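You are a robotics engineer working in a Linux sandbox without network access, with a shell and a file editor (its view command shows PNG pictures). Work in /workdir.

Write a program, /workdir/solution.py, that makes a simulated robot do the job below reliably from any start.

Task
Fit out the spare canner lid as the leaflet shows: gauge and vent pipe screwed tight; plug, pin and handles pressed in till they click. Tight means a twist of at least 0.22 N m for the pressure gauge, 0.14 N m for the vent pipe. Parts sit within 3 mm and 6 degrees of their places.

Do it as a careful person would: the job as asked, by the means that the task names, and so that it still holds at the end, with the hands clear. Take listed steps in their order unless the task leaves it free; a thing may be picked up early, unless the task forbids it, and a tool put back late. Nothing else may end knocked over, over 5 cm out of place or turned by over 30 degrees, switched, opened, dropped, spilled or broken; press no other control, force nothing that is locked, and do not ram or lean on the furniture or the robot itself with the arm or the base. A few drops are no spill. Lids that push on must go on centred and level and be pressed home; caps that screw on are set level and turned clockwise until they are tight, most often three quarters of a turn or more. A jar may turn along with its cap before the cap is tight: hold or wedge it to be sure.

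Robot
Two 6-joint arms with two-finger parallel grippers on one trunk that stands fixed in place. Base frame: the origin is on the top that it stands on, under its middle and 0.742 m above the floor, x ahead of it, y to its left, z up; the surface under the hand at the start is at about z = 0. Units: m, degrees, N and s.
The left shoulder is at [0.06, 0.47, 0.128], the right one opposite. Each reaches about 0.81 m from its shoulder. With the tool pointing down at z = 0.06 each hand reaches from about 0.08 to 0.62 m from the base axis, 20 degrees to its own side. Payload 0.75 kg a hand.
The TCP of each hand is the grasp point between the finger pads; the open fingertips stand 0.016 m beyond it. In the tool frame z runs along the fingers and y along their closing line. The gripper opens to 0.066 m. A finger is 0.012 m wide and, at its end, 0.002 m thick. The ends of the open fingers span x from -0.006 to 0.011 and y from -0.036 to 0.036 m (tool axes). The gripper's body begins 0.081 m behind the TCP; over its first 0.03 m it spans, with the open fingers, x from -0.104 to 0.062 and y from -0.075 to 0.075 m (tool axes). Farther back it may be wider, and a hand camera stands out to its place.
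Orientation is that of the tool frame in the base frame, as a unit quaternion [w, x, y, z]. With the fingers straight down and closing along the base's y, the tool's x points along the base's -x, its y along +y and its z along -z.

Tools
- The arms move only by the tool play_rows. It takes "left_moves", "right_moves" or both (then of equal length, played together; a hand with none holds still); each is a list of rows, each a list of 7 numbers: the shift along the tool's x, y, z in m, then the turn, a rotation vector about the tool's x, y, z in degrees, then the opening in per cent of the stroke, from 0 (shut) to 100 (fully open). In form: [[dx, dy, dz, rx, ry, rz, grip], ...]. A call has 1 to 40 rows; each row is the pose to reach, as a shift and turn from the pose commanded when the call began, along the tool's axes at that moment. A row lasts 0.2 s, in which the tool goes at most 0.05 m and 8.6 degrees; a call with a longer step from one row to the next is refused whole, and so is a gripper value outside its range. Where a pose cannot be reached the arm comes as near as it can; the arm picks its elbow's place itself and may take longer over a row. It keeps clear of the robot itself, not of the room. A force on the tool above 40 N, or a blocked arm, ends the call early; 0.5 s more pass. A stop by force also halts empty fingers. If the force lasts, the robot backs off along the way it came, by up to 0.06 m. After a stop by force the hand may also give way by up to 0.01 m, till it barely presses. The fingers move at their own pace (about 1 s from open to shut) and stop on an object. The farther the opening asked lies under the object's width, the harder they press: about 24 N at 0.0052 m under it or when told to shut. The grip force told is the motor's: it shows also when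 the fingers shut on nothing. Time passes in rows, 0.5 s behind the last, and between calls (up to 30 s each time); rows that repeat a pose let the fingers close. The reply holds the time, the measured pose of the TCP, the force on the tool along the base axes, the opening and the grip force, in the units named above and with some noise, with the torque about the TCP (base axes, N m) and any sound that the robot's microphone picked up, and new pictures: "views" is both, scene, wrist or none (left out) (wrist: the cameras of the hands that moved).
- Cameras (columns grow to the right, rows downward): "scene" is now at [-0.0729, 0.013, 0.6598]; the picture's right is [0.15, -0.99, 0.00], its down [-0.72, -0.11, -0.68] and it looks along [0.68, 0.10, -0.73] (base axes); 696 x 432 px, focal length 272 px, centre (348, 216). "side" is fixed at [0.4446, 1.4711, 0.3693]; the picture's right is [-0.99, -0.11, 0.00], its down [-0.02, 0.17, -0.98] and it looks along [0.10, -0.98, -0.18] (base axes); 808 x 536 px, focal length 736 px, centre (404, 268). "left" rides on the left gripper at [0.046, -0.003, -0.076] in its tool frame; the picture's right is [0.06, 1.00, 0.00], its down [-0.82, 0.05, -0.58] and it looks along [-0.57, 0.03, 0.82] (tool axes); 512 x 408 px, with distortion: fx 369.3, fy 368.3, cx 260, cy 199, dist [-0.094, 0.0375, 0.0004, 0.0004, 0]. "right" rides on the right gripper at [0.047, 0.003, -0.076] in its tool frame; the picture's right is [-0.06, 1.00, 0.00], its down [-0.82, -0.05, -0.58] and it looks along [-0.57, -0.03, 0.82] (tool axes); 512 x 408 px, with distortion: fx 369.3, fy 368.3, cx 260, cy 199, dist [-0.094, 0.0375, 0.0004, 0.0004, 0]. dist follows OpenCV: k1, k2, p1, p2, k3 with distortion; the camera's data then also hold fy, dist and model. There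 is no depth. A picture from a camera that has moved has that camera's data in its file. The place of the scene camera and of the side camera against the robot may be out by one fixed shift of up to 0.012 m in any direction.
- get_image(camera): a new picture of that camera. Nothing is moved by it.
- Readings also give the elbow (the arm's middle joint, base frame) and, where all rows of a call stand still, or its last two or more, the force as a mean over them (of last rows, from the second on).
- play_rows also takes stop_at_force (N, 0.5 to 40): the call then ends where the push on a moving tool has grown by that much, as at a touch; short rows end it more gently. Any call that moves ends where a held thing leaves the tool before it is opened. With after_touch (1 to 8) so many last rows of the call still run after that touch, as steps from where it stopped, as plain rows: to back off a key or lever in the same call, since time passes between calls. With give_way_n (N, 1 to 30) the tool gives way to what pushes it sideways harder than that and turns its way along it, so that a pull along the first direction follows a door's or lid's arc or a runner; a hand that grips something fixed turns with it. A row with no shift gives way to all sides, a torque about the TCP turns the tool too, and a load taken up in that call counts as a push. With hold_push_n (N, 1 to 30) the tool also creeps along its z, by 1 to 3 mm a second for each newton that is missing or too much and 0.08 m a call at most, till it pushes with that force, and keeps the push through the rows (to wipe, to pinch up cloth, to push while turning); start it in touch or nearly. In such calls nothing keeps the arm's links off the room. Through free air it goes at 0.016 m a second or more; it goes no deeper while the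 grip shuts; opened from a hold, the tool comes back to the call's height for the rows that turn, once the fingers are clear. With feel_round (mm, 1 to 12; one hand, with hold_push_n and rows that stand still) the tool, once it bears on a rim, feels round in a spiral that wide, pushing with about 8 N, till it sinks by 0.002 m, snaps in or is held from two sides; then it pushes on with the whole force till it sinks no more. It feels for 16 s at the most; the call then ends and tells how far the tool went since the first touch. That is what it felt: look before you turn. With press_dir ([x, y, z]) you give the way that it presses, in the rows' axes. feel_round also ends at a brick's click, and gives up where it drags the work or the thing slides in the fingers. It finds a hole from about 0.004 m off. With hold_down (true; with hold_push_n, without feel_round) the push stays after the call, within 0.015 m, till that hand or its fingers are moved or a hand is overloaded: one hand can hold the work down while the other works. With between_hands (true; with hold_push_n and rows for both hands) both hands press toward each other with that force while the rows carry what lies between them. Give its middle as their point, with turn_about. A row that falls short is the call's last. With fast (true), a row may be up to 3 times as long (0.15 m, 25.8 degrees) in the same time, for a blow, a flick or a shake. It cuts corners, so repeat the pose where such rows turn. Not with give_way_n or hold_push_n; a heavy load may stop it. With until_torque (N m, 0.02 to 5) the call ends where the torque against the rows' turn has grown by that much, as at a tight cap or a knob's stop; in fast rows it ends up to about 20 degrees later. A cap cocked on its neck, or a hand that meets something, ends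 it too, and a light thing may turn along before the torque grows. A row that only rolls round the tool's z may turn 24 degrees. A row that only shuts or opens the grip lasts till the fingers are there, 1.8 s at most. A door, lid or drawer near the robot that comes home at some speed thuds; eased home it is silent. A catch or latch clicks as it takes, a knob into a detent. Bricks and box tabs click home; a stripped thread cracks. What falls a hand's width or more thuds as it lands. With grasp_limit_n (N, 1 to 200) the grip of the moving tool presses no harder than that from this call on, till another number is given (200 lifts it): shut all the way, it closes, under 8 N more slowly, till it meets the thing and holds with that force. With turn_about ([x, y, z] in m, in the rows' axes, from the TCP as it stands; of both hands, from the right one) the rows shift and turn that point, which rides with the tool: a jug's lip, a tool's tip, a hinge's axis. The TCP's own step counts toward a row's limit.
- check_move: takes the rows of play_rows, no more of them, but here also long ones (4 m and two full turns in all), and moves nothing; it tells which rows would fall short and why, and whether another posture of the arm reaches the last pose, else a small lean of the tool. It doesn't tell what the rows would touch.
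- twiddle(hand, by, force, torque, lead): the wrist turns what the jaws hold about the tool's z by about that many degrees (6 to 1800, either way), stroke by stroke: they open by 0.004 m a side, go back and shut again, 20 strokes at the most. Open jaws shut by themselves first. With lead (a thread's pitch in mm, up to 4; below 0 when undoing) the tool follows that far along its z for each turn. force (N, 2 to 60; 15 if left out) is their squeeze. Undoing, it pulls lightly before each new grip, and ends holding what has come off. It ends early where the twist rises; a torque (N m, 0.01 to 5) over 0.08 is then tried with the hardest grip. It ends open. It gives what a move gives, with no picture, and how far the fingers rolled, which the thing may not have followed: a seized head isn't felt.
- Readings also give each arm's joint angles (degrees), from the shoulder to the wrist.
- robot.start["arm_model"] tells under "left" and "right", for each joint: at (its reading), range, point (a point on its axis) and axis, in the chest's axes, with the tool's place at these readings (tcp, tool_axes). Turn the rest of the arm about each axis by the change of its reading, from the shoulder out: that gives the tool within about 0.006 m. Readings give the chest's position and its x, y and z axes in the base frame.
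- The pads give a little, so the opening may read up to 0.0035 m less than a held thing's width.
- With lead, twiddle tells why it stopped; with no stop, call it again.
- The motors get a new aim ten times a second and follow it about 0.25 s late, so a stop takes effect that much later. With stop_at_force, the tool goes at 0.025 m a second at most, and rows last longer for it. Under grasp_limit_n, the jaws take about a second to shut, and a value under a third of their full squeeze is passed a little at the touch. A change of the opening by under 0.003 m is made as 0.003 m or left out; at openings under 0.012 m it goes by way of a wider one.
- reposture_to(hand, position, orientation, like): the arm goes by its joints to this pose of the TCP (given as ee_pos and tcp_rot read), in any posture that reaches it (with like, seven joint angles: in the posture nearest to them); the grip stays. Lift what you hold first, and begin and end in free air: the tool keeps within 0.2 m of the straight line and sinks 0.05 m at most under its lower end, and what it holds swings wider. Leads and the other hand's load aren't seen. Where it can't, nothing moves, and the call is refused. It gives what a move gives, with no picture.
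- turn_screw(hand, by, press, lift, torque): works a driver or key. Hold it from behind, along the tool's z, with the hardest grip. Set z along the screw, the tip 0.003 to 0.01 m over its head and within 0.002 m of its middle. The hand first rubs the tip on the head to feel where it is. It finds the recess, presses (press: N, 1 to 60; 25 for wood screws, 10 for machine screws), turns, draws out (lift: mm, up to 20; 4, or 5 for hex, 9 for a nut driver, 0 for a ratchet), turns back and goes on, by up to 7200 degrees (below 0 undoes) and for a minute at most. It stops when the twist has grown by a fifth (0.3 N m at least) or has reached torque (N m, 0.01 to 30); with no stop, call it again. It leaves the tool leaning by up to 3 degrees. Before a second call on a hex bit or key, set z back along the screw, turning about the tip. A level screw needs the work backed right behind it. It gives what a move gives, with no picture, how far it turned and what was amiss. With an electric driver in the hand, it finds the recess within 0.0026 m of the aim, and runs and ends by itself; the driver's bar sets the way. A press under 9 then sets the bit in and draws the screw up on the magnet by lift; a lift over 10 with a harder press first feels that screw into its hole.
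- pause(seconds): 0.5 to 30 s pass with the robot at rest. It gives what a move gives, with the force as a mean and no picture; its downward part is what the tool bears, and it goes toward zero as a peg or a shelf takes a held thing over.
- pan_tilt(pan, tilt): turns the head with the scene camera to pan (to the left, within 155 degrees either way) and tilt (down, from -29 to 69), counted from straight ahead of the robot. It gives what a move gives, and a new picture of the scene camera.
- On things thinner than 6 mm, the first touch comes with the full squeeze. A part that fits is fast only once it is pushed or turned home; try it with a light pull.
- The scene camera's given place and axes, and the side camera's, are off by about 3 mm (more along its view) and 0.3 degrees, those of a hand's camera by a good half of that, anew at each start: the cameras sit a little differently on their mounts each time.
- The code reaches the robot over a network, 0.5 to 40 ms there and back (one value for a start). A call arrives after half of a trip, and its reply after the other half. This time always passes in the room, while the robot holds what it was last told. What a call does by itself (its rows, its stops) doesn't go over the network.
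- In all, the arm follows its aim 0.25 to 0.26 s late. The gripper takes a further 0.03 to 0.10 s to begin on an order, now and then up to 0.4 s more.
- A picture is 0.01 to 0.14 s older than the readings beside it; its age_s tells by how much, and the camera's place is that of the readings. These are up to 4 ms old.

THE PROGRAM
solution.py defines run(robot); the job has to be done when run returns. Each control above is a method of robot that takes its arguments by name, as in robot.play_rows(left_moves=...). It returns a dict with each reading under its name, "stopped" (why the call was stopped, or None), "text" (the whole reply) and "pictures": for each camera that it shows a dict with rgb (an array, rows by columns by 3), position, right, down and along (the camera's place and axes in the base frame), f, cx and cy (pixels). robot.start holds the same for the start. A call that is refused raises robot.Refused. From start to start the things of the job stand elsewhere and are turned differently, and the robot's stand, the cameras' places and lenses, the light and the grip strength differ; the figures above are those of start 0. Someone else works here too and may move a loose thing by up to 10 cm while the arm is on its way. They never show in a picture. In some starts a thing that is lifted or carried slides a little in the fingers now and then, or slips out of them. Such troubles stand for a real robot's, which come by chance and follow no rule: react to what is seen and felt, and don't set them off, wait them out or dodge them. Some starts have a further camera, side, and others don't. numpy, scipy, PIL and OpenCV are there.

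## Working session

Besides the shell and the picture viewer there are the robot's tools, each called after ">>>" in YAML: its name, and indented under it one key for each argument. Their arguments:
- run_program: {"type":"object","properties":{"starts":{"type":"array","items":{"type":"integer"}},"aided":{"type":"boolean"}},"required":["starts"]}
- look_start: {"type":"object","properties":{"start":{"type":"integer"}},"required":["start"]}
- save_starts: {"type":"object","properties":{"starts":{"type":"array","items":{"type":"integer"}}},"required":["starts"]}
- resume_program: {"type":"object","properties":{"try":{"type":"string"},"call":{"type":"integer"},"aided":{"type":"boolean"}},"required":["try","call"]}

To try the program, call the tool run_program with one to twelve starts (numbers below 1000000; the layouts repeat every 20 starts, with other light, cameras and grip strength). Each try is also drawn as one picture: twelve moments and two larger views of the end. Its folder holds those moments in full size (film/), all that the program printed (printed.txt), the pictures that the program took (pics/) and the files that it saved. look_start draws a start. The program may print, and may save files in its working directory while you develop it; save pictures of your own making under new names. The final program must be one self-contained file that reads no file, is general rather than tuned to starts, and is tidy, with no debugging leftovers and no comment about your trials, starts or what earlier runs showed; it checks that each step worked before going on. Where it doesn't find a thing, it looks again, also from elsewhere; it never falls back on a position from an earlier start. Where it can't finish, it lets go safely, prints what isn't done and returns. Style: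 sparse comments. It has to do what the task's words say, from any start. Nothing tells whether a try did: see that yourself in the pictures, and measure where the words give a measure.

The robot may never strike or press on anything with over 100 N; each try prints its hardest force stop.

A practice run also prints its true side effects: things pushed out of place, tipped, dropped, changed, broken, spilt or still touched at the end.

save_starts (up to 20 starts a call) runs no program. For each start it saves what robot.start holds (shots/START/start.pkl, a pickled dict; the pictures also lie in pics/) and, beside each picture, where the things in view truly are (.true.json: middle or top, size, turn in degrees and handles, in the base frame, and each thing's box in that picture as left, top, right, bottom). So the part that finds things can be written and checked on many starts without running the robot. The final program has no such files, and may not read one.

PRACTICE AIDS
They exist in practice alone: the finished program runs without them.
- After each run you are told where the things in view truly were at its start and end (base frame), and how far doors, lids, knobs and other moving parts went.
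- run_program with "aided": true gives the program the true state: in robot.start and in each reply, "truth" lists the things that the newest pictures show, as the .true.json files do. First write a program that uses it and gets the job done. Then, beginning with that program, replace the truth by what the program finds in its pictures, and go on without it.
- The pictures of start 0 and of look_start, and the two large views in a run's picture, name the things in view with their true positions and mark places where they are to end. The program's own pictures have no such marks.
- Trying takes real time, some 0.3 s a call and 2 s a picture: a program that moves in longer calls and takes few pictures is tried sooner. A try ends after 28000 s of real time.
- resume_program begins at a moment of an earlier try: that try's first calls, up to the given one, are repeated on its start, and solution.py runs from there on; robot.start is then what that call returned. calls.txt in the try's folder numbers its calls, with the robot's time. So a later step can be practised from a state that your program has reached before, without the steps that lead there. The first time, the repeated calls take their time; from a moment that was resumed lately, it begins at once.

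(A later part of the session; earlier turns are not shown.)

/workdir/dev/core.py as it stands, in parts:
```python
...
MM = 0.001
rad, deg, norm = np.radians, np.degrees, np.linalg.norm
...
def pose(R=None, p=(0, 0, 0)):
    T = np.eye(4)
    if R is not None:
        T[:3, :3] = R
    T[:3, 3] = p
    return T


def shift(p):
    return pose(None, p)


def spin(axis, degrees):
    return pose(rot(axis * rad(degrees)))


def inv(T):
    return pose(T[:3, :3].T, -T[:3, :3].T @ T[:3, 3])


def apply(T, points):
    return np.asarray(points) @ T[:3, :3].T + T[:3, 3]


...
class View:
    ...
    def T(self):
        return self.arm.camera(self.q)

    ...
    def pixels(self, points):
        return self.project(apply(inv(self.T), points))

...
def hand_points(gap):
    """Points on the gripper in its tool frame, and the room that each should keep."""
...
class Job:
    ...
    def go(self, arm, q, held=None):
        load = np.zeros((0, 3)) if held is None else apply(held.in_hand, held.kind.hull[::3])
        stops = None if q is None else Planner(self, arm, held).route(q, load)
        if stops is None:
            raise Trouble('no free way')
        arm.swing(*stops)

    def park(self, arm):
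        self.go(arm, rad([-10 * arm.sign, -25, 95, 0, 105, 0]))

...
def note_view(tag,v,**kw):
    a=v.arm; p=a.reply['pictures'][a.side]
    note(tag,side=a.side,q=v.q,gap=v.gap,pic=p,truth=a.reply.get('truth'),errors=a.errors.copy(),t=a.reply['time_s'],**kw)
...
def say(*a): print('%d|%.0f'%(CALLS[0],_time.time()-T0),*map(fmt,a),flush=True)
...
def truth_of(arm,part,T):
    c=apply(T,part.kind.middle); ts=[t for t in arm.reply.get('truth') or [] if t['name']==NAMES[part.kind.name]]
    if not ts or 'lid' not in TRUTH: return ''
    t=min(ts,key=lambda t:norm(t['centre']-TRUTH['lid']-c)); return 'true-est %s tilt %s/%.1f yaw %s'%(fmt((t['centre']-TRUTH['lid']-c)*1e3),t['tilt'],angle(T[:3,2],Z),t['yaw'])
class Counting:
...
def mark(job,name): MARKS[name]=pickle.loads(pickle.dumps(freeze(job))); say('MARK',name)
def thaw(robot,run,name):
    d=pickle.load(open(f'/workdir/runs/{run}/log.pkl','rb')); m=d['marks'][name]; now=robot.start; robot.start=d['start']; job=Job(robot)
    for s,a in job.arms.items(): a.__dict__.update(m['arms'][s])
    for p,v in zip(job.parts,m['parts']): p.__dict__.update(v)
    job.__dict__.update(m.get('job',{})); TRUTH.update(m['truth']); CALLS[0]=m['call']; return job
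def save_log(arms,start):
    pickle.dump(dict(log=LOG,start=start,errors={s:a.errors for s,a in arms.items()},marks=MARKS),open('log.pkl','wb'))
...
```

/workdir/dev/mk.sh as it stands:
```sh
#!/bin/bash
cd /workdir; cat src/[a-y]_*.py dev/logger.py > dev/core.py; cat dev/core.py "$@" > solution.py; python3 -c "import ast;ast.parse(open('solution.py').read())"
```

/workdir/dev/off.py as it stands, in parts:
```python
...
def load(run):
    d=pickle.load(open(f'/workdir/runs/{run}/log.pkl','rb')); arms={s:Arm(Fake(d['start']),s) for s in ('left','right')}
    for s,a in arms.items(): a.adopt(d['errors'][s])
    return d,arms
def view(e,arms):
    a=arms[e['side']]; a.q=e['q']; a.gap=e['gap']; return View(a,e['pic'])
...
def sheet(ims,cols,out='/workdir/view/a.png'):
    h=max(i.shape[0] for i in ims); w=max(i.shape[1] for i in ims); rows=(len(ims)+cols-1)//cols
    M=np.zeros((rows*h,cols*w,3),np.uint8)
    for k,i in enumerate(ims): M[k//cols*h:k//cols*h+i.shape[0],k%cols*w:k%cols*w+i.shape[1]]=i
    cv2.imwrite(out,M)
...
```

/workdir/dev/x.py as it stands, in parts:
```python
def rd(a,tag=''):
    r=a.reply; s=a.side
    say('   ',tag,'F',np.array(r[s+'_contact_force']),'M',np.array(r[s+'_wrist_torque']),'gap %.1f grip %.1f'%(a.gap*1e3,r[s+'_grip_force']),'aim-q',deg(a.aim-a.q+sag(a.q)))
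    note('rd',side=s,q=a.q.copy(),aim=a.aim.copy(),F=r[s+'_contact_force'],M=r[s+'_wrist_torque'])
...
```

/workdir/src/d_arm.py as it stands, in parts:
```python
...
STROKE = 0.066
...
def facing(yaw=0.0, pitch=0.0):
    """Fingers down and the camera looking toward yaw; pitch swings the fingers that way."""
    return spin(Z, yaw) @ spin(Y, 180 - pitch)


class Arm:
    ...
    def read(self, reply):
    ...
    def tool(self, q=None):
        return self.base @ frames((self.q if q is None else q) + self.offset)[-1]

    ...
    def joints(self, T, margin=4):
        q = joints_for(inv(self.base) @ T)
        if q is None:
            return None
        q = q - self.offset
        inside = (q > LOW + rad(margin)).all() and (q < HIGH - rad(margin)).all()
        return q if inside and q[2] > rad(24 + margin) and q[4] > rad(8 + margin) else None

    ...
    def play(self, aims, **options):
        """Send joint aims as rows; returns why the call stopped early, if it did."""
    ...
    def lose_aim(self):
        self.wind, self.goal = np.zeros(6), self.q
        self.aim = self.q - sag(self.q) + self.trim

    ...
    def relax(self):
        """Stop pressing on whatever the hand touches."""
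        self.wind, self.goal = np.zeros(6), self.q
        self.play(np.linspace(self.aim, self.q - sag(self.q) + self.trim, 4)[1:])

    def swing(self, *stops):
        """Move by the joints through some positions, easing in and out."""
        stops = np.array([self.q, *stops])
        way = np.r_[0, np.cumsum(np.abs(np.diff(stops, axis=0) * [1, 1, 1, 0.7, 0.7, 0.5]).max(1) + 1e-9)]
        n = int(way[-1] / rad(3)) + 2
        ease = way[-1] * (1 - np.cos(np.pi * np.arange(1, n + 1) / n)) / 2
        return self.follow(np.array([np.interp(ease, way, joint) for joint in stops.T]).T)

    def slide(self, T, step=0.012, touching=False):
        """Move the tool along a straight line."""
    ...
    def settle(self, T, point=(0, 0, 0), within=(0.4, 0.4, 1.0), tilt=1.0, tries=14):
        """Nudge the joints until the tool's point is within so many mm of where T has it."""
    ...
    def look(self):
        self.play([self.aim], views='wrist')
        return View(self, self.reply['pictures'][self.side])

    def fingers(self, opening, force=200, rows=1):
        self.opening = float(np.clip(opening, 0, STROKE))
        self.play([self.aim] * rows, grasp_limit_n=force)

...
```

>>> resume_program:
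  try: "011_start4"
  call: 158
  aided: true

```text
start 4: the program ran to its end; ended at 483 s after 21 calls; force stops 0; side effects: cn gauge is still touched; picture: runs/015_start4/film.png
truly, at the start (base frame, m): gauge washer middle [0.395, -0.315, 0.022], turned -90.0 degrees; regulator weight middle [0.432, 0.265, 0.037], turned -94.0 degrees; weight ring middle [0.32, 0.23, 0.024], turned -90.0 degrees; weight ring middle [0.32, 0.315, 0.024], turned -90.0 degrees; pressure gauge middle [0.484, -0.172, 0.019], turned -128.0 degrees; vent pipe middle [0.107, 0.123, 0.01], turned -37.0 degrees; safety plug middle [0.442, -0.314, 0.022], turned -146.0 degrees; lock pin middle [0.321, -0.286, 0.02], turned 61.0 degrees; lid handle middle [0.18, 0.281, 0.023], turned 71.0 degrees; lid handle middle [0.185, -0.336, 0.023], turned -40.0 degrees; spare canner lid middle [0.295, -0.005, 0.042], turned -90.0 degrees; canner board middle [0.305, -0.005, 0.016], turned -90.0 degrees; canner leaflet middle [0.575, 0.215, 0.133], turned -90.0 degrees
truly, at the end (base frame, m): gauge washer middle [0.294, -0.005, 0.058], turned -38.0 degrees; regulator weight middle [0.432, 0.265, 0.037], turned -94.0 degrees; weight ring middle [0.32, 0.23, 0.024], turned -90.0 degrees; weight ring middle [0.32, 0.315, 0.024], turned -90.0 degrees; pressure gauge middle [0.295, -0.005, 0.103], turned 74.0 degrees; vent pipe middle [0.107, 0.123, 0.01], turned -37.0 degrees; safety plug middle [0.442, -0.314, 0.022], turned -146.0 degrees; lock pin middle [0.323, -0.287, 0.02], turned -14.0 degrees; lid handle middle [0.18, 0.281, 0.023], turned 71.0 degrees; lid handle middle [0.185, -0.336, 0.023], turned -40.0 degrees; spare canner lid middle [0.295, -0.005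, 0.042], turned -90.0 degrees; canner board middle [0.305, -0.005, 0.016], turned -90.0 degrees; canner leaflet middle [0.575, 0.215, 0.133], turned -90.0 degrees
159|4     relaxed F (-3.00 -3.00 -2.20) M (0.02 0.04 -0.05) gap 54.3 grip 31.3 aim-q (0.02 0.16 -0.28 -0.06 0.21 0.02)
159|4 [-0.5 -0.2 4.2 -0.5 0.4 -0.1]
160|5     open F (-2.80 -3.50 -1.70) M (0.10 -0.02 -0.04) gap 66.0 grip 0.1 aim-q (0.01 0.11 -0.16 0.00 0.03 0.04)
162|8 after 0.73 [-0.5 0.1 3.5 -0.6 -0.2 -119.4] true-est (0.00 0.00 3.66) tilt 0/0.0 yaw -120.0
163|9 stands 0.60 [-0.2 1.1 4.0 0.2 0.4 2.4] true-est (-0.76 0.53 -0.30) tilt 0/0.4 yaw -120.0
163|9 [array([64.633, 35.483, 57.366, -3.215, 86.428,  0.228])]
171|22     gripped F (0.60 1.70 0.30) M (-0.04 -0.02 -0.03) gap 21.3 grip 31.4 aim-q (0.18 -0.52 0.85 0.22 -0.50 0.06)
171|22 MARK gauge gripped
172|25 0 20.35 [0.0 0.1 0.4 -0.1 -0.1 20.4] true-est (0.00 0.00 3.66) tilt 0/0.0 yaw -139.0
172|25      F (2.40 4.40 1.20) M (-0.09 0.05 0.11) gap 21.3 grip 32.5 aim-q (0.21 -0.38 0.52 0.11 -0.16 0.66)
173|27 1 41.43 [-0.2 0.4 0.5 -0.3 -0.1 41.5] true-est (0.00 0.00 3.66) tilt 0/0.0 yaw -160.0
173|27      F (1.70 0.10 0.40) M (0.09 -0.04 0.08) gap 21.3 grip 32.2 aim-q (0.22 -0.42 0.59 -0.01 -0.15 0.58)
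174|30 2 62.55 [-0.2 0.9 0.5 -0.3 -0.2 62.6] true-est (0.00 0.00 3.66) tilt 0/0.0 yaw 179.0
174|30      F (3.00 5.30 2.10) M (0.02 0.16 0.08) gap 21.3 grip 31.4 aim-q (0.14 -0.32 0.39 0.09 0.05 0.46)
175|33 3 83.33 [-0.6 1.0 0.5 -0.4 -0.1 83.4] true-est (0.00 0.00 3.66) tilt 0/0.0 yaw 158.0
175|33      F (1.80 5.00 0.40) M (0.08 0.01 0.12) gap 21.3 grip 31.9 aim-q (0.17 -0.43 0.59 -0.01 -0.05 0.68)
176|36 4 104.46 [-1.0 0.9 0.5 -0.7 -0.1 104.5] true-est (0.00 0.00 3.66) tilt 0/0.0 yaw 137.0
176|36      F (1.80 2.00 -0.10) M (0.25 -0.13 0.10) gap 21.3 grip 31.6 aim-q (0.18 -0.30 0.35 -0.02 0.30 0.54)
177|39 5 125.63 [-1.3 0.7 0.6 -0.8 -0.1 125.7] true-est (0.00 0.00 3.66) tilt 0/0.0 yaw 116.0
177|39      F (3.00 5.40 0.20) M (0.00 -0.11 0.11) gap 21.3 grip 32.0 aim-q (0.18 -0.35 0.42 0.02 0.31 0.38)
178|42 6 146.34 [-1.9 0.3 0.7 -0.9 -0.0 146.4] true-est (0.00 0.00 3.66) tilt 0/0.0 yaw 95.0
178|42      F (0.60 0.50 -1.20) M (0.28 -0.16 0.09) gap 21.3 grip 31.9 aim-q (0.21 -0.43 0.53 0.06 0.34 0.67)
179|45 7 167.53 [-1.9 0.0 0.8 -1.1 0.0 167.6] true-est (0.00 0.00 3.66) tilt 0/0.0 yaw 74.0
179|45      F (1.90 0.70 -0.40) M (0.34 -0.20 0.10) gap 21.3 grip 32.2 aim-q (0.22 -0.35 0.38 0.12 0.51 0.48)
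179|45 MARK turned
```

```bash
cd /workdir && cat > dev/t5.py <<'E'
def run(robot):
    robot=Counting(robot); job=thaw(robot,'015_start4','turned')
    try: run2(robot,job)
    finally: save_log(job.arms,robot.start)
def run2(robot,job):
    p=job.parts[1]; a=job.arms['right']; total=167
    for stroke in range(4):
        a.relax(); T=a.tool(); n=1 if stroke==0 and 0 else 1
        at=pose(facing(deg(np.arctan2(-T[1,0],-T[0,0])))[:3,:3],[0,0,T[2,3]])
        a.fingers(STROKE,rows=2); a.slide(shift(Z*.022)@at,step=.008); q=a.q.copy(); back=180 if stroke==0 or 1 else 360
        at=at@spin(Z,-180); a.swing(a.joints(shift(Z*.022)@at)); a.fingers(.04); a.slide(at,step=.006); a.settle(at); a.fingers(0,rows=2); rd(a,'gripped'); t0=a.tool(); q0=a.q[5]
        for k in range(6):
            aims=[a.aim+rad([0,0,0,0,0,7*j]) for j in (1,2,3,4,4)]
            if aims[-1][5]>rad(172): break
            a.play(aims,until_torque=.25); say(k,total+deg(a.q[5]-q0),inv(t0)@a.tool(),truth_of(a,p,p.seat)); rd(a)
            if a.reply['stopped']: print(a.reply['text']); mark(job,'tight'); return
        total+=deg(a.q[5]-q0)
    mark(job,'turned')
E
dev/mk.sh dev/x.py dev/t5.py
```

```text
(no output)
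```

>>> resume_program:
  try: "015_start4"
  call: 179
  aided: true

```text
start 4: the program ran to its end; ended at 620 s after 88 calls; force stops 0; side effects: cn gauge is still touched; picture: runs/016_start4/film.png
truly, at the start (base frame, m): gauge washer middle [0.395, -0.315, 0.022], turned -90.0 degrees; regulator weight middle [0.432, 0.265, 0.037], turned -94.0 degrees; weight ring middle [0.32, 0.23, 0.024], turned -90.0 degrees; weight ring middle [0.32, 0.315, 0.024], turned -90.0 degrees; pressure gauge middle [0.484, -0.172, 0.019], turned -128.0 degrees; vent pipe middle [0.107, 0.123, 0.01], turned -37.0 degrees; safety plug middle [0.442, -0.314, 0.022], turned -146.0 degrees; lock pin middle [0.321, -0.286, 0.02], turned 61.0 degrees; lid handle middle [0.18, 0.281, 0.023], turned 71.0 degrees; lid handle middle [0.185, -0.336, 0.023], turned -40.0 degrees; spare canner lid middle [0.295, -0.005, 0.042], turned -90.0 degrees; canner board middle [0.305, -0.005, 0.016], turned -90.0 degrees; canner leaflet middle [0.575, 0.215, 0.133], turned -90.0 degrees
truly, at the end (base frame, m): gauge washer middle [0.294, -0.005, 0.058], turned -39.0 degrees; regulator weight middle [0.432, 0.265, 0.037], turned -94.0 degrees; weight ring middle [0.32, 0.23, 0.024], turned -90.0 degrees; weight ring middle [0.32, 0.315, 0.024], turned -90.0 degrees; pressure gauge middle [0.295, -0.006, 0.1], turned 124.0 degrees; vent pipe middle [0.107, 0.123, 0.01], turned -37.0 degrees; safety plug middle [0.442, -0.314, 0.022], turned -146.0 degrees; lock pin middle [0.323, -0.287, 0.02], turned -14.0 degrees; lid handle middle [0.18, 0.281, 0.023], turned 71.0 degrees; lid handle middle [0.185, -0.336, 0.023], turned -40.0 degrees; spare canner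 lid middle [0.295, -0.006, 0.042], turned -90.0 degrees; canner board middle [0.305, -0.005, 0.016], turned -90.0 degrees; canner leaflet middle [0.575, 0.215, 0.133], turned -90.0 degrees
20 -0.40 3.10) M (-0.22 0.15 0.09) gap 21.3 grip 32.3 aim-q (-0.06 0.20 0.41 0.16 -0.59 0.56)
235|136 1 557.64 [0.1 -0.3 0.2 0.0 0.0 55.3] true-est (0.00 0.00 1.66) tilt 0/0.0 yaw 44.0
235|136      F (-0.40 -0.90 2.70) M (-0.19 0.06 0.09) gap 21.3 grip 31.6 aim-q (-0.05 0.29 0.23 0.17 -0.38 0.59)
236|139 2 585.62 [0.2 -0.4 0.3 0.0 0.1 83.3] true-est (0.00 0.00 1.66) tilt 0/0.0 yaw 16.0
236|139      F (-2.40 -3.60 0.00) M (-0.02 -0.06 0.06) gap 21.3 grip 31.9 aim-q (-0.03 0.22 0.34 0.15 -0.51 0.61)
237|142 3 613.80 [0.3 -0.4 0.5 0.1 0.2 111.5] true-est (0.00 0.00 1.66) tilt 0/0.0 yaw -12.0
237|142      F (1.80 4.50 7.80) M (-0.48 0.09 0.09) gap 21.3 grip 32.0 aim-q (-0.02 0.21 0.30 0.16 -0.50 0.43)
238|146 4 641.85 [0.5 -0.3 0.5 0.1 0.2 139.5] true-est (0.00 0.00 1.66) tilt 0/0.0 yaw -40.0
238|146      F (-3.80 -7.80 0.40) M (0.01 -0.10 0.13) gap 21.3 grip 32.0 aim-q (-0.00 0.21 0.30 0.13 -0.56 0.39)
239|149 5 669.68 [0.6 -0.3 0.9 0.3 0.2 167.4] true-est (0.00 0.00 1.66) tilt 0/0.0 yaw -68.0
239|149      F (-2.60 -7.60 0.40) M (0.05 -0.16 0.10) gap 21.3 grip 32.1 aim-q (-0.01 0.21 0.23 0.16 -0.52 0.56)
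261|173     gripped F (1.90 4.20 -0.50) M (-0.05 0.03 0.01) gap 21.3 grip 32.1 aim-q (0.12 -1.16 0.38 0.19 -0.21 0.17)
262|176 0 697.54 [-0.2 0.7 0.2 -0.0 -0.1 27.8] true-est (0.00 0.00 1.66) tilt 0/0.0 yaw -96.0
262|176      F (3.00 7.40 0.80) M (-0.08 0.17 0.08) gap 21.3 grip 31.8 aim-q (0.10 -1.01 0.09 0.10 -0.01 0.31)
263|179 1 725.28 [-0.5 1.2 0.3 -0.1 -0.1 55.5] true-est (0.00 0.00 0.66) tilt 0/0.0 yaw -124.0
263|179      F (2.50 4.50 0.10) M (-0.05 0.25 0.05) gap 21.3 grip 31.9 aim-q (0.04 -0.94 -0.06 0.09 0.10 0.56)
264|183 2 753.49 [-1.1 1.5 0.4 -0.1 -0.1 83.7] true-est (0.00 0.00 0.66) tilt 0/0.0 yaw -152.0
264|183      F (3.10 7.10 0.20) M (-0.14 0.23 0.12) gap 21.3 grip 31.5 aim-q (-0.03 -0.97 -0.03 0.11 0.10 0.36)
265|186 3 781.38 [-1.5 1.7 0.2 -0.2 -0.2 111.6] true-est (0.00 0.00 0.66) tilt 0/0.0 yaw -180.0
265|186      F (0.00 1.20 -2.60) M (0.11 0.08 0.09) gap 21.3 grip 32.0 aim-q (-0.04 -0.94 -0.05 0.03 0.16 0.46)
266|189 4 809.52 [-1.8 1.4 0.2 -0.4 -0.1 139.7] true-est (0.00 -1.00 0.66) tilt 0/0.0 yaw 152.0
266|189      F (2.90 5.40 0.50) M (0.07 0.12 0.07) gap 21.3 grip 32.3 aim-q (-0.02 -1.02 0.08 -0.06 0.13 0.32)
267|193 5 837.70 [-2.2 0.8 0.5 -0.7 -0.3 167.9] true-est (0.00 -1.00 0.66) tilt 0/0.0 yaw 124.0
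267|193      F (3.40 7.00 0.30) M (-0.01 0.17 0.06) gap 21.3 grip 31.6 aim-q (-0.01 -0.97 -0.05 -0.04 0.48 0.14)
267|193 MARK turned
```

```bash
cd /workdir && sed -i "s/'015_start4'/'016_start4'/; s/total=167/total=838/; s/for k in range(6):/for k in range(1):/; s/for j in (1,2,3,4,4)/for j in range(1,25)/" dev/t5.py && sed -i "s/a.play(aims,until_torque=.25);/t=a.reply['time_s']; a.play(aims,until_torque=.25); say(a.reply['time_s']-t);/" dev/t5.py && dev/mk.sh dev/x.py dev/t5.py; sed -n 235,242p runs/016_start4/calls.txt
```

```text
235 573.9 s play_rows
236 575.4 s play_rows
237 577.0 s play_rows
238 578.5 s play_rows
239 580.0 s play_rows
240 581.1 s play_rows
241 582.6 s play_rows
242 583.9 s play_rows
```

>>> resume_program:
  try: "016_start4"
  call: 267
  aided: true

```text
start 4: the program ran to its end; ended at 679 s after 34 calls; force stops 0; side effects: cn gauge is still touched; picture: runs/017_start4/film.png
truly, at the start (base frame, m): gauge washer middle [0.395, -0.315, 0.022], turned -90.0 degrees; regulator weight middle [0.432, 0.265, 0.037], turned -94.0 degrees; weight ring middle [0.32, 0.23, 0.024], turned -90.0 degrees; weight ring middle [0.32, 0.315, 0.024], turned -90.0 degrees; pressure gauge middle [0.484, -0.172, 0.019], turned -128.0 degrees; vent pipe middle [0.107, 0.123, 0.01], turned -37.0 degrees; safety plug middle [0.442, -0.314, 0.022], turned -146.0 degrees; lock pin middle [0.321, -0.286, 0.02], turned 61.0 degrees; lid handle middle [0.18, 0.281, 0.023], turned 71.0 degrees; lid handle middle [0.185, -0.336, 0.023], turned -40.0 degrees; spare canner lid middle [0.295, -0.005, 0.042], turned -90.0 degrees; canner board middle [0.305, -0.005, 0.016], turned -90.0 degrees; canner leaflet middle [0.575,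 0.215, 0.133], turned -90.0 degrees
truly, at the end (base frame, m): regulator weight middle [0.432, 0.265, 0.037], turned -94.0 degrees; weight ring middle [0.32, 0.23, 0.024], turned -90.0 degrees; weight ring middle [0.32, 0.315, 0.024], turned -90.0 degrees; pressure gauge middle [0.295, -0.006, 0.099], turned -126.0 degrees; vent pipe middle [0.107, 0.123, 0.01], turned -37.0 degrees; safety plug middle [0.442, -0.314, 0.022], turned -146.0 degrees; lock pin middle [0.323, -0.287, 0.02], turned -14.0 degrees; lid handle middle [0.18, 0.281, 0.023], turned 71.0 degrees; lid handle middle [0.185, -0.336, 0.023], turned -40.0 degrees; spare canner lid middle [0.295, -0.006, 0.042], turned -90.0 degrees; canner board middle [0.305, -0.005, 0.016], turned -90.0 degrees; canner leaflet middle [0.575, 0.215, 0.133], turned -90.0 degrees
284|192     gripped F (-1.30 -2.70 2.20) M (-0.04 -0.05 -0.04) gap 21.3 grip 31.9 aim-q (-0.07 0.29 -0.05 -0.11 -0.11 -0.26)
285|204 5.70
285|204 0 1005.35 [2.7 -0.4 0.6 0.9 0.2 167.4] true-est (0.00 -1.00 -0.34) tilt 0/0.0 yaw -43.0
285|204      F (-1.30 -4.10 2.10) M (-0.25 0.09 0.05) gap 21.3 grip 31.6 aim-q (0.02 0.19 0.01 0.43 -0.47 0.39)
300|223     gripped F (-3.10 -5.20 0.60) M (0.05 -0.07 -0.08) gap 21.3 grip 31.9 aim-q (0.06 0.30 0.01 0.22 -0.24 -0.46)
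301|230   STOPPED stopped in row 14 (right hand): the torque grew by the amount asked; the commanded pose is now the measured one
301|230 3.20
301|230 0 1087.51 [0.6 -1.2 0.2 0.1 -0.1 82.2] true-est (0.00 -1.00 -0.34) tilt 0/0.0 yaw -126.0
301|230      F (1.40 6.80 3.20) M (-0.14 0.07 -0.61) gap 21.3 grip 32.3 aim-q (0.09 -0.13 0.27 0.20 -0.25 -0.27)
time_s: 679.1
left_ee_pos: [0.2798, 0.4324, 0.3273]
left_tcp_rot: [0.043, 0.089, 0.995, -0.005]
left_contact_force: [-0.9, -0.3, -0.2]
left_wrist_torque: [0.0, -0.01, -0.03]
left_finger_gap: 0.066
left_grip_force: 0.1
left_joint angles: [9.6, -25.7, 0.0, 95.8, 0.2, 105.0, -0.6]
left_elbow: [-0.0152, 0.4831, 0.424]
right_ee_pos: [0.2955, -0.0001, 0.1159]
right_tcp_rot: [0.022, -0.48, 0.877, -0.019]
right_contact_force: [1.4, 6.8, 3.2]
right_wrist_torque: [-0.14, 0.07, -0.61]
right_finger_gap: 0.0213
right_grip_force: 32.3
right_joint angles: [64.6, 35.7, 0.0, 58.4, -3.2, 85.1, 7.4]
right_elbow: [0.1561, -0.2682, 0.3369]
right joints allow a turn about the tool's z of: [170.0, -180.0]
chest position: [0.0, 0.0, 0.128]
chest axes: [[1.0, 0.0, 0.0], [0.0, 1.0, 0.0], [0.0, 0.0, 1.0]]
stopped in row 14 (right hand): the torque grew by the amount asked; the commanded pose is now the measured one
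301|230 MARK tight
```

```bash
cd /workdir && cat > dev/t6.py <<'E'
def run(robot):
    robot=Counting(robot); now=robot.start; job=thaw(robot,'017_start4','tight'); CALLS[0]=300
    a=job.arms['right']; a.read(now); a.lose_aim(); p=job.parts[1]; q0=a.q[5]
    a.play([a.aim+rad([0,0,0,0,0,7*j]) for j in range(1,9)])
    for k in range(40):
        a.play([a.aim+rad([0,0,0,0,0,1.5])]*2,views='wrist' if k%3==0 else 'none'); r=a.reply
        tr={t['name']:(t['yaw'],t['centre']) for t in r.get('truth',[]) if t['name'] in('pressure gauge','spare canner lid')}
        say(deg(a.q[5]-q0),'lead',deg(a.aim[5]-a.q[5]),'Mz',r['right_wrist_torque'][2],'gap',a.gap*1e3,tr if k%3==0 else '',[l for l in r['text'].split('\n') if not l.startswith(('left','right','chest','time'))])
        if r['right_wrist_torque'][2]>1.6: break
E
dev/mk.sh dev/x.py dev/t6.py
```

```text
(no output)
```

>>> resume_program:
  try: "017_start4"
  call: 300
  aided: true

```text
start 4: the program ran to its end; ended at 715 s after 41 calls; force stops 0; side effects: cn gauge is still touched; picture: runs/018_start4/film.png
truly, at the start (base frame, m): gauge washer middle [0.395, -0.315, 0.022], turned -90.0 degrees; regulator weight middle [0.432, 0.265, 0.037], turned -94.0 degrees; weight ring middle [0.32, 0.23, 0.024], turned -90.0 degrees; weight ring middle [0.32, 0.315, 0.024], turned -90.0 degrees; pressure gauge middle [0.484, -0.172, 0.019], turned -128.0 degrees; vent pipe middle [0.107, 0.123, 0.01], turned -37.0 degrees; safety plug middle [0.442, -0.314, 0.022], turned -146.0 degrees; lock pin middle [0.321, -0.286, 0.02], turned 61.0 degrees; lid handle middle [0.18, 0.281, 0.023], turned 71.0 degrees; lid handle middle [0.185, -0.336, 0.023], turned -40.0 degrees; spare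 canner lid middle [0.295, -0.005, 0.042], turned -90.0 degrees; canner board middle [0.305, -0.005, 0.016], turned -90.0 degrees; canner leaflet middle [0.575, 0.215, 0.133], turned -90.0 degrees
truly, at the end (base frame, m): gauge washer middle [0.294, -0.005, 0.058], turned -40.0 degrees; regulator weight middle [0.432, 0.265, 0.037], turned -94.0 degrees; weight ring middle [0.32, 0.23, 0.024], turned -90.0 degrees; weight ring middle [0.32, 0.315, 0.024], turned -90.0 degrees; pressure gauge middle [0.294, -0.005, 0.099], turned -138.0 degrees; vent pipe middle [0.107, 0.123, 0.01], turned -37.0 degrees; safety plug middle [0.442, -0.314, 0.022], turned -146.0 degrees; lock pin middle [0.323, -0.287, 0.02], turned -14.0 degrees; lid handle middle [0.18, 0.281, 0.023], turned 71.0 degrees; lid handle middle [0.185, -0.336, 0.023], turned -40.0 degrees; spare canner lid middle [0.294, -0.005, 0.042], turned -90.0 degrees; canner board middle [0.305, -0.005, 0.016], turned -90.0 degrees; canner leaflet middle [0.575, 0.215, 0.133], turned -90.0 degrees
06, 0.099]), 'spare canner lid': (-90.0, [0.295, -0.006, 0.042])} []
312|82 71.35 lead 0.89 Mz 0.10 gap 21.30  []
313|85 73.28 lead 0.45 Mz 0.15 gap 21.30  []
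314|87 74.26 lead 0.98 Mz 0.19 gap 21.30 {'pressure gauge': (-117.0, [0.295, -0.006, 0.099]), 'spare canner lid': (-90.0, [0.295, -0.006, 0.042])} []
315|89 75.82 lead 0.91 Mz 0.26 gap 21.30  []
316|91 77.10 lead 1.13 Mz 0.37 gap 21.30  []
317|94 78.46 lead 1.27 Mz 0.41 gap 21.30 {'pressure gauge': (-121.0, [0.295, -0.006, 0.099]), 'spare canner lid': (-90.0, [0.295, -0.006, 0.042])} []
318|95 80.12 lead 1.11 Mz 0.48 gap 21.30  []
319|97 81.10 lead 1.63 Mz 0.53 gap 21.30  []
320|100 82.52 lead 1.72 Mz 0.58 gap 21.30 {'pressure gauge': (-124.0, [0.295, -0.006, 0.099]), 'spare canner lid': (-90.0, [0.295, -0.006, 0.042])} []
321|102 84.13 lead 1.60 Mz 0.62 gap 21.30  []
322|104 85.35 lead 1.88 Mz 0.72 gap 21.30  []
323|107 86.87 lead 1.86 Mz 0.76 gap 21.30 {'pressure gauge': (-128.0, [0.295, -0.005, 0.099]), 'spare canner lid': (-90.0, [0.295, -0.005, 0.042])} []
324|109 88.43 lead 1.81 Mz 0.83 gap 21.60  []
325|111 90.00 lead 1.74 Mz 0.84 gap 21.80  []
326|113 91.34 lead 1.89 Mz 0.86 gap 22.00 {'pressure gauge': (-129.0, [0.295, -0.005, 0.099]), 'spare canner lid': (-90.0, [0.295, -0.005, 0.042])} []
327|115 92.75 lead 1.98 Mz 0.96 gap 22.20  []
328|117 94.19 lead 2.04 Mz 0.90 gap 22.40  []
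329|119 95.47 lead 2.27 Mz 0.93 gap 22.70 {'pressure gauge': (-131.0, [0.295, -0.005, 0.099]), 'spare canner lid': (-90.0, [0.295, -0.005, 0.042])} []
330|121 97.19 lead 2.04 Mz 1.05 gap 23.10  []
331|123 98.35 lead 2.38 Mz 1.07 gap 23.10  []
332|126 99.75 lead 2.48 Mz 1.07 gap 23.50 {'pressure gauge': (-132.0, [0.295, -0.005, 0.099]), 'spare canner lid': (-90.0, [0.295, -0.005, 0.042])} []
333|128 101.19 lead 2.54 Mz 1.09 gap 23.80  []
334|130 102.45 lead 2.78 Mz 1.12 gap 24.00  []
335|132 103.85 lead 2.89 Mz 1.16 gap 24.40 {'pressure gauge': (-134.0, [0.294, -0.005, 0.099]), 'spare canner lid': (-90.0, [0.294, -0.005, 0.042])} []
336|134 105.83 lead 2.41 Mz 1.16 gap 24.90  []
337|137 106.95 lead 2.78 Mz 1.20 gap 25.10  []
338|139 108.47 lead 2.77 Mz 1.24 gap 25.30 {'pressure gauge': (-136.0, [0.294, -0.005, 0.099]), 'spare canner lid': (-90.0, [0.294, -0.005, 0.042])} []
339|142 109.90 lead 2.83 Mz 1.38 gap 25.50  []
340|144 111.35 lead 2.88 Mz 1.30 gap 26.00  []
341|147 112.59 lead 3.14 Mz 1.38 gap 26.20 {'pressure gauge': (-138.0, [0.294, -0.005, 0.099]), 'spare canner lid': (-90.0, [0.294, -0.005, 0.042])} []
```

```bash
cd /workdir && cat > dev/t7.py <<'E'
def run(robot):
    robot=Counting(robot); job=thaw(robot,'017_start4','tight')
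    try: run2(robot,job)
    finally: save_log(job.arms,robot.start)
def run2(robot,job):
    a=job.arms['right']; L=job.arms['left']; p=job.parts[1]
    p.T=p.seat@spin(Z,-126+90+180); a.relax(); a.fingers(STROKE,rows=2); a.slide(shift(Z*.04)@a.tool()); 
    job.go(a,a.joints(shift((0,-.22,.14))@facing(90,0)))
    T=shift((0,.14,.19))@facing(-90,55); job.go(L,L.joints(T))
    for yaw,gap in ((90,66),(0,66),(180,66),(90,20),(-60,20)):
        a.fingers(gap*MM); job.go(a,a.joints(shift((0,-.22,.14))@facing(yaw,0))); note_view('hand',L.look(),tool=a.tool(),g=a.gap)
    job.park(a); job.park(L); mark(job,'parked')
E
dev/mk.sh dev/x.py dev/t7.py; cat > dev/v3.py <<'E'
from off import *
d,arms=load(sys.argv[1]); ims=[]
for e in d['log']:
    if e['tag']=='hand':
        v=view(e,arms); im=cv2.resize((255*(v.rgb[...,::-1]/255.)**.6).astype(np.uint8),None,fx=2,fy=2,interpolation=cv2.INTER_CUBIC)
        for u in v.pixels(apply(e['tool'],hand_points(e['g'])[0])): cv2.circle(im,tuple((u*2+.5).round().astype(int)),1,(0,255,0),-1)
        ims.append(im[::-1,::-1][:600,200:830].copy())
sheet(ims,3)
E
```

```text
(no output)
```

>>> resume_program:
  try: "017_start4"
  call: 301
  aided: true

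```text
start 4: the program ran to its end; ended at 741 s after 23 calls; force stops 0; side effects: none; picture: runs/019_start4/film.png
truly, at the start (base frame, m): gauge washer middle [0.395, -0.315, 0.022], turned -90.0 degrees; regulator weight middle [0.432, 0.265, 0.037], turned -94.0 degrees; weight ring middle [0.32, 0.23, 0.024], turned -90.0 degrees; weight ring middle [0.32, 0.315, 0.024], turned -90.0 degrees; pressure gauge middle [0.484, -0.172, 0.019], turned -128.0 degrees; vent pipe middle [0.107, 0.123, 0.01], turned -37.0 degrees; safety plug middle [0.442, -0.314, 0.022], turned -146.0 degrees; lock pin middle [0.321, -0.286, 0.02], turned 61.0 degrees; lid handle middle [0.18, 0.281, 0.023], turned 71.0 degrees; lid handle middle [0.185, -0.336, 0.023], turned -40.0 degrees; spare canner lid middle [0.295, -0.005, 0.042], turned -90.0 degrees; canner board middle [0.305, -0.005, 0.016], turned -90.0 degrees; canner leaflet middle [0.575, 0.215, 0.133], turned -90.0 degrees
truly, at the end (base frame, m): gauge washer middle [0.294, -0.005, 0.058], turned -39.0 degrees; regulator weight middle [0.432, 0.265, 0.037], turned -94.0 degrees; weight ring middle [0.32, 0.23, 0.024], turned -90.0 degrees; weight ring middle [0.32, 0.315, 0.024], turned -90.0 degrees; pressure gauge middle [0.295, -0.006, 0.099], turned -126.0 degrees; vent pipe middle [0.107, 0.123, 0.01], turned -37.0 degrees; safety plug middle [0.442, -0.314, 0.022], turned -146.0 degrees; lock pin middle [0.323, -0.287, 0.02], turned -14.0 degrees; lid handle middle [0.18, 0.281, 0.023], turned 71.0 degrees; lid handle middle [0.185, -0.336, 0.023], turned -40.0 degrees; canner leaflet middle [0.575, 0.215, 0.133], turned -90.0 degrees
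324|61 MARK parked
```

```bash
cd /workdir && python3 dev/v3.py 019_start4
```

```text
(no output)
```

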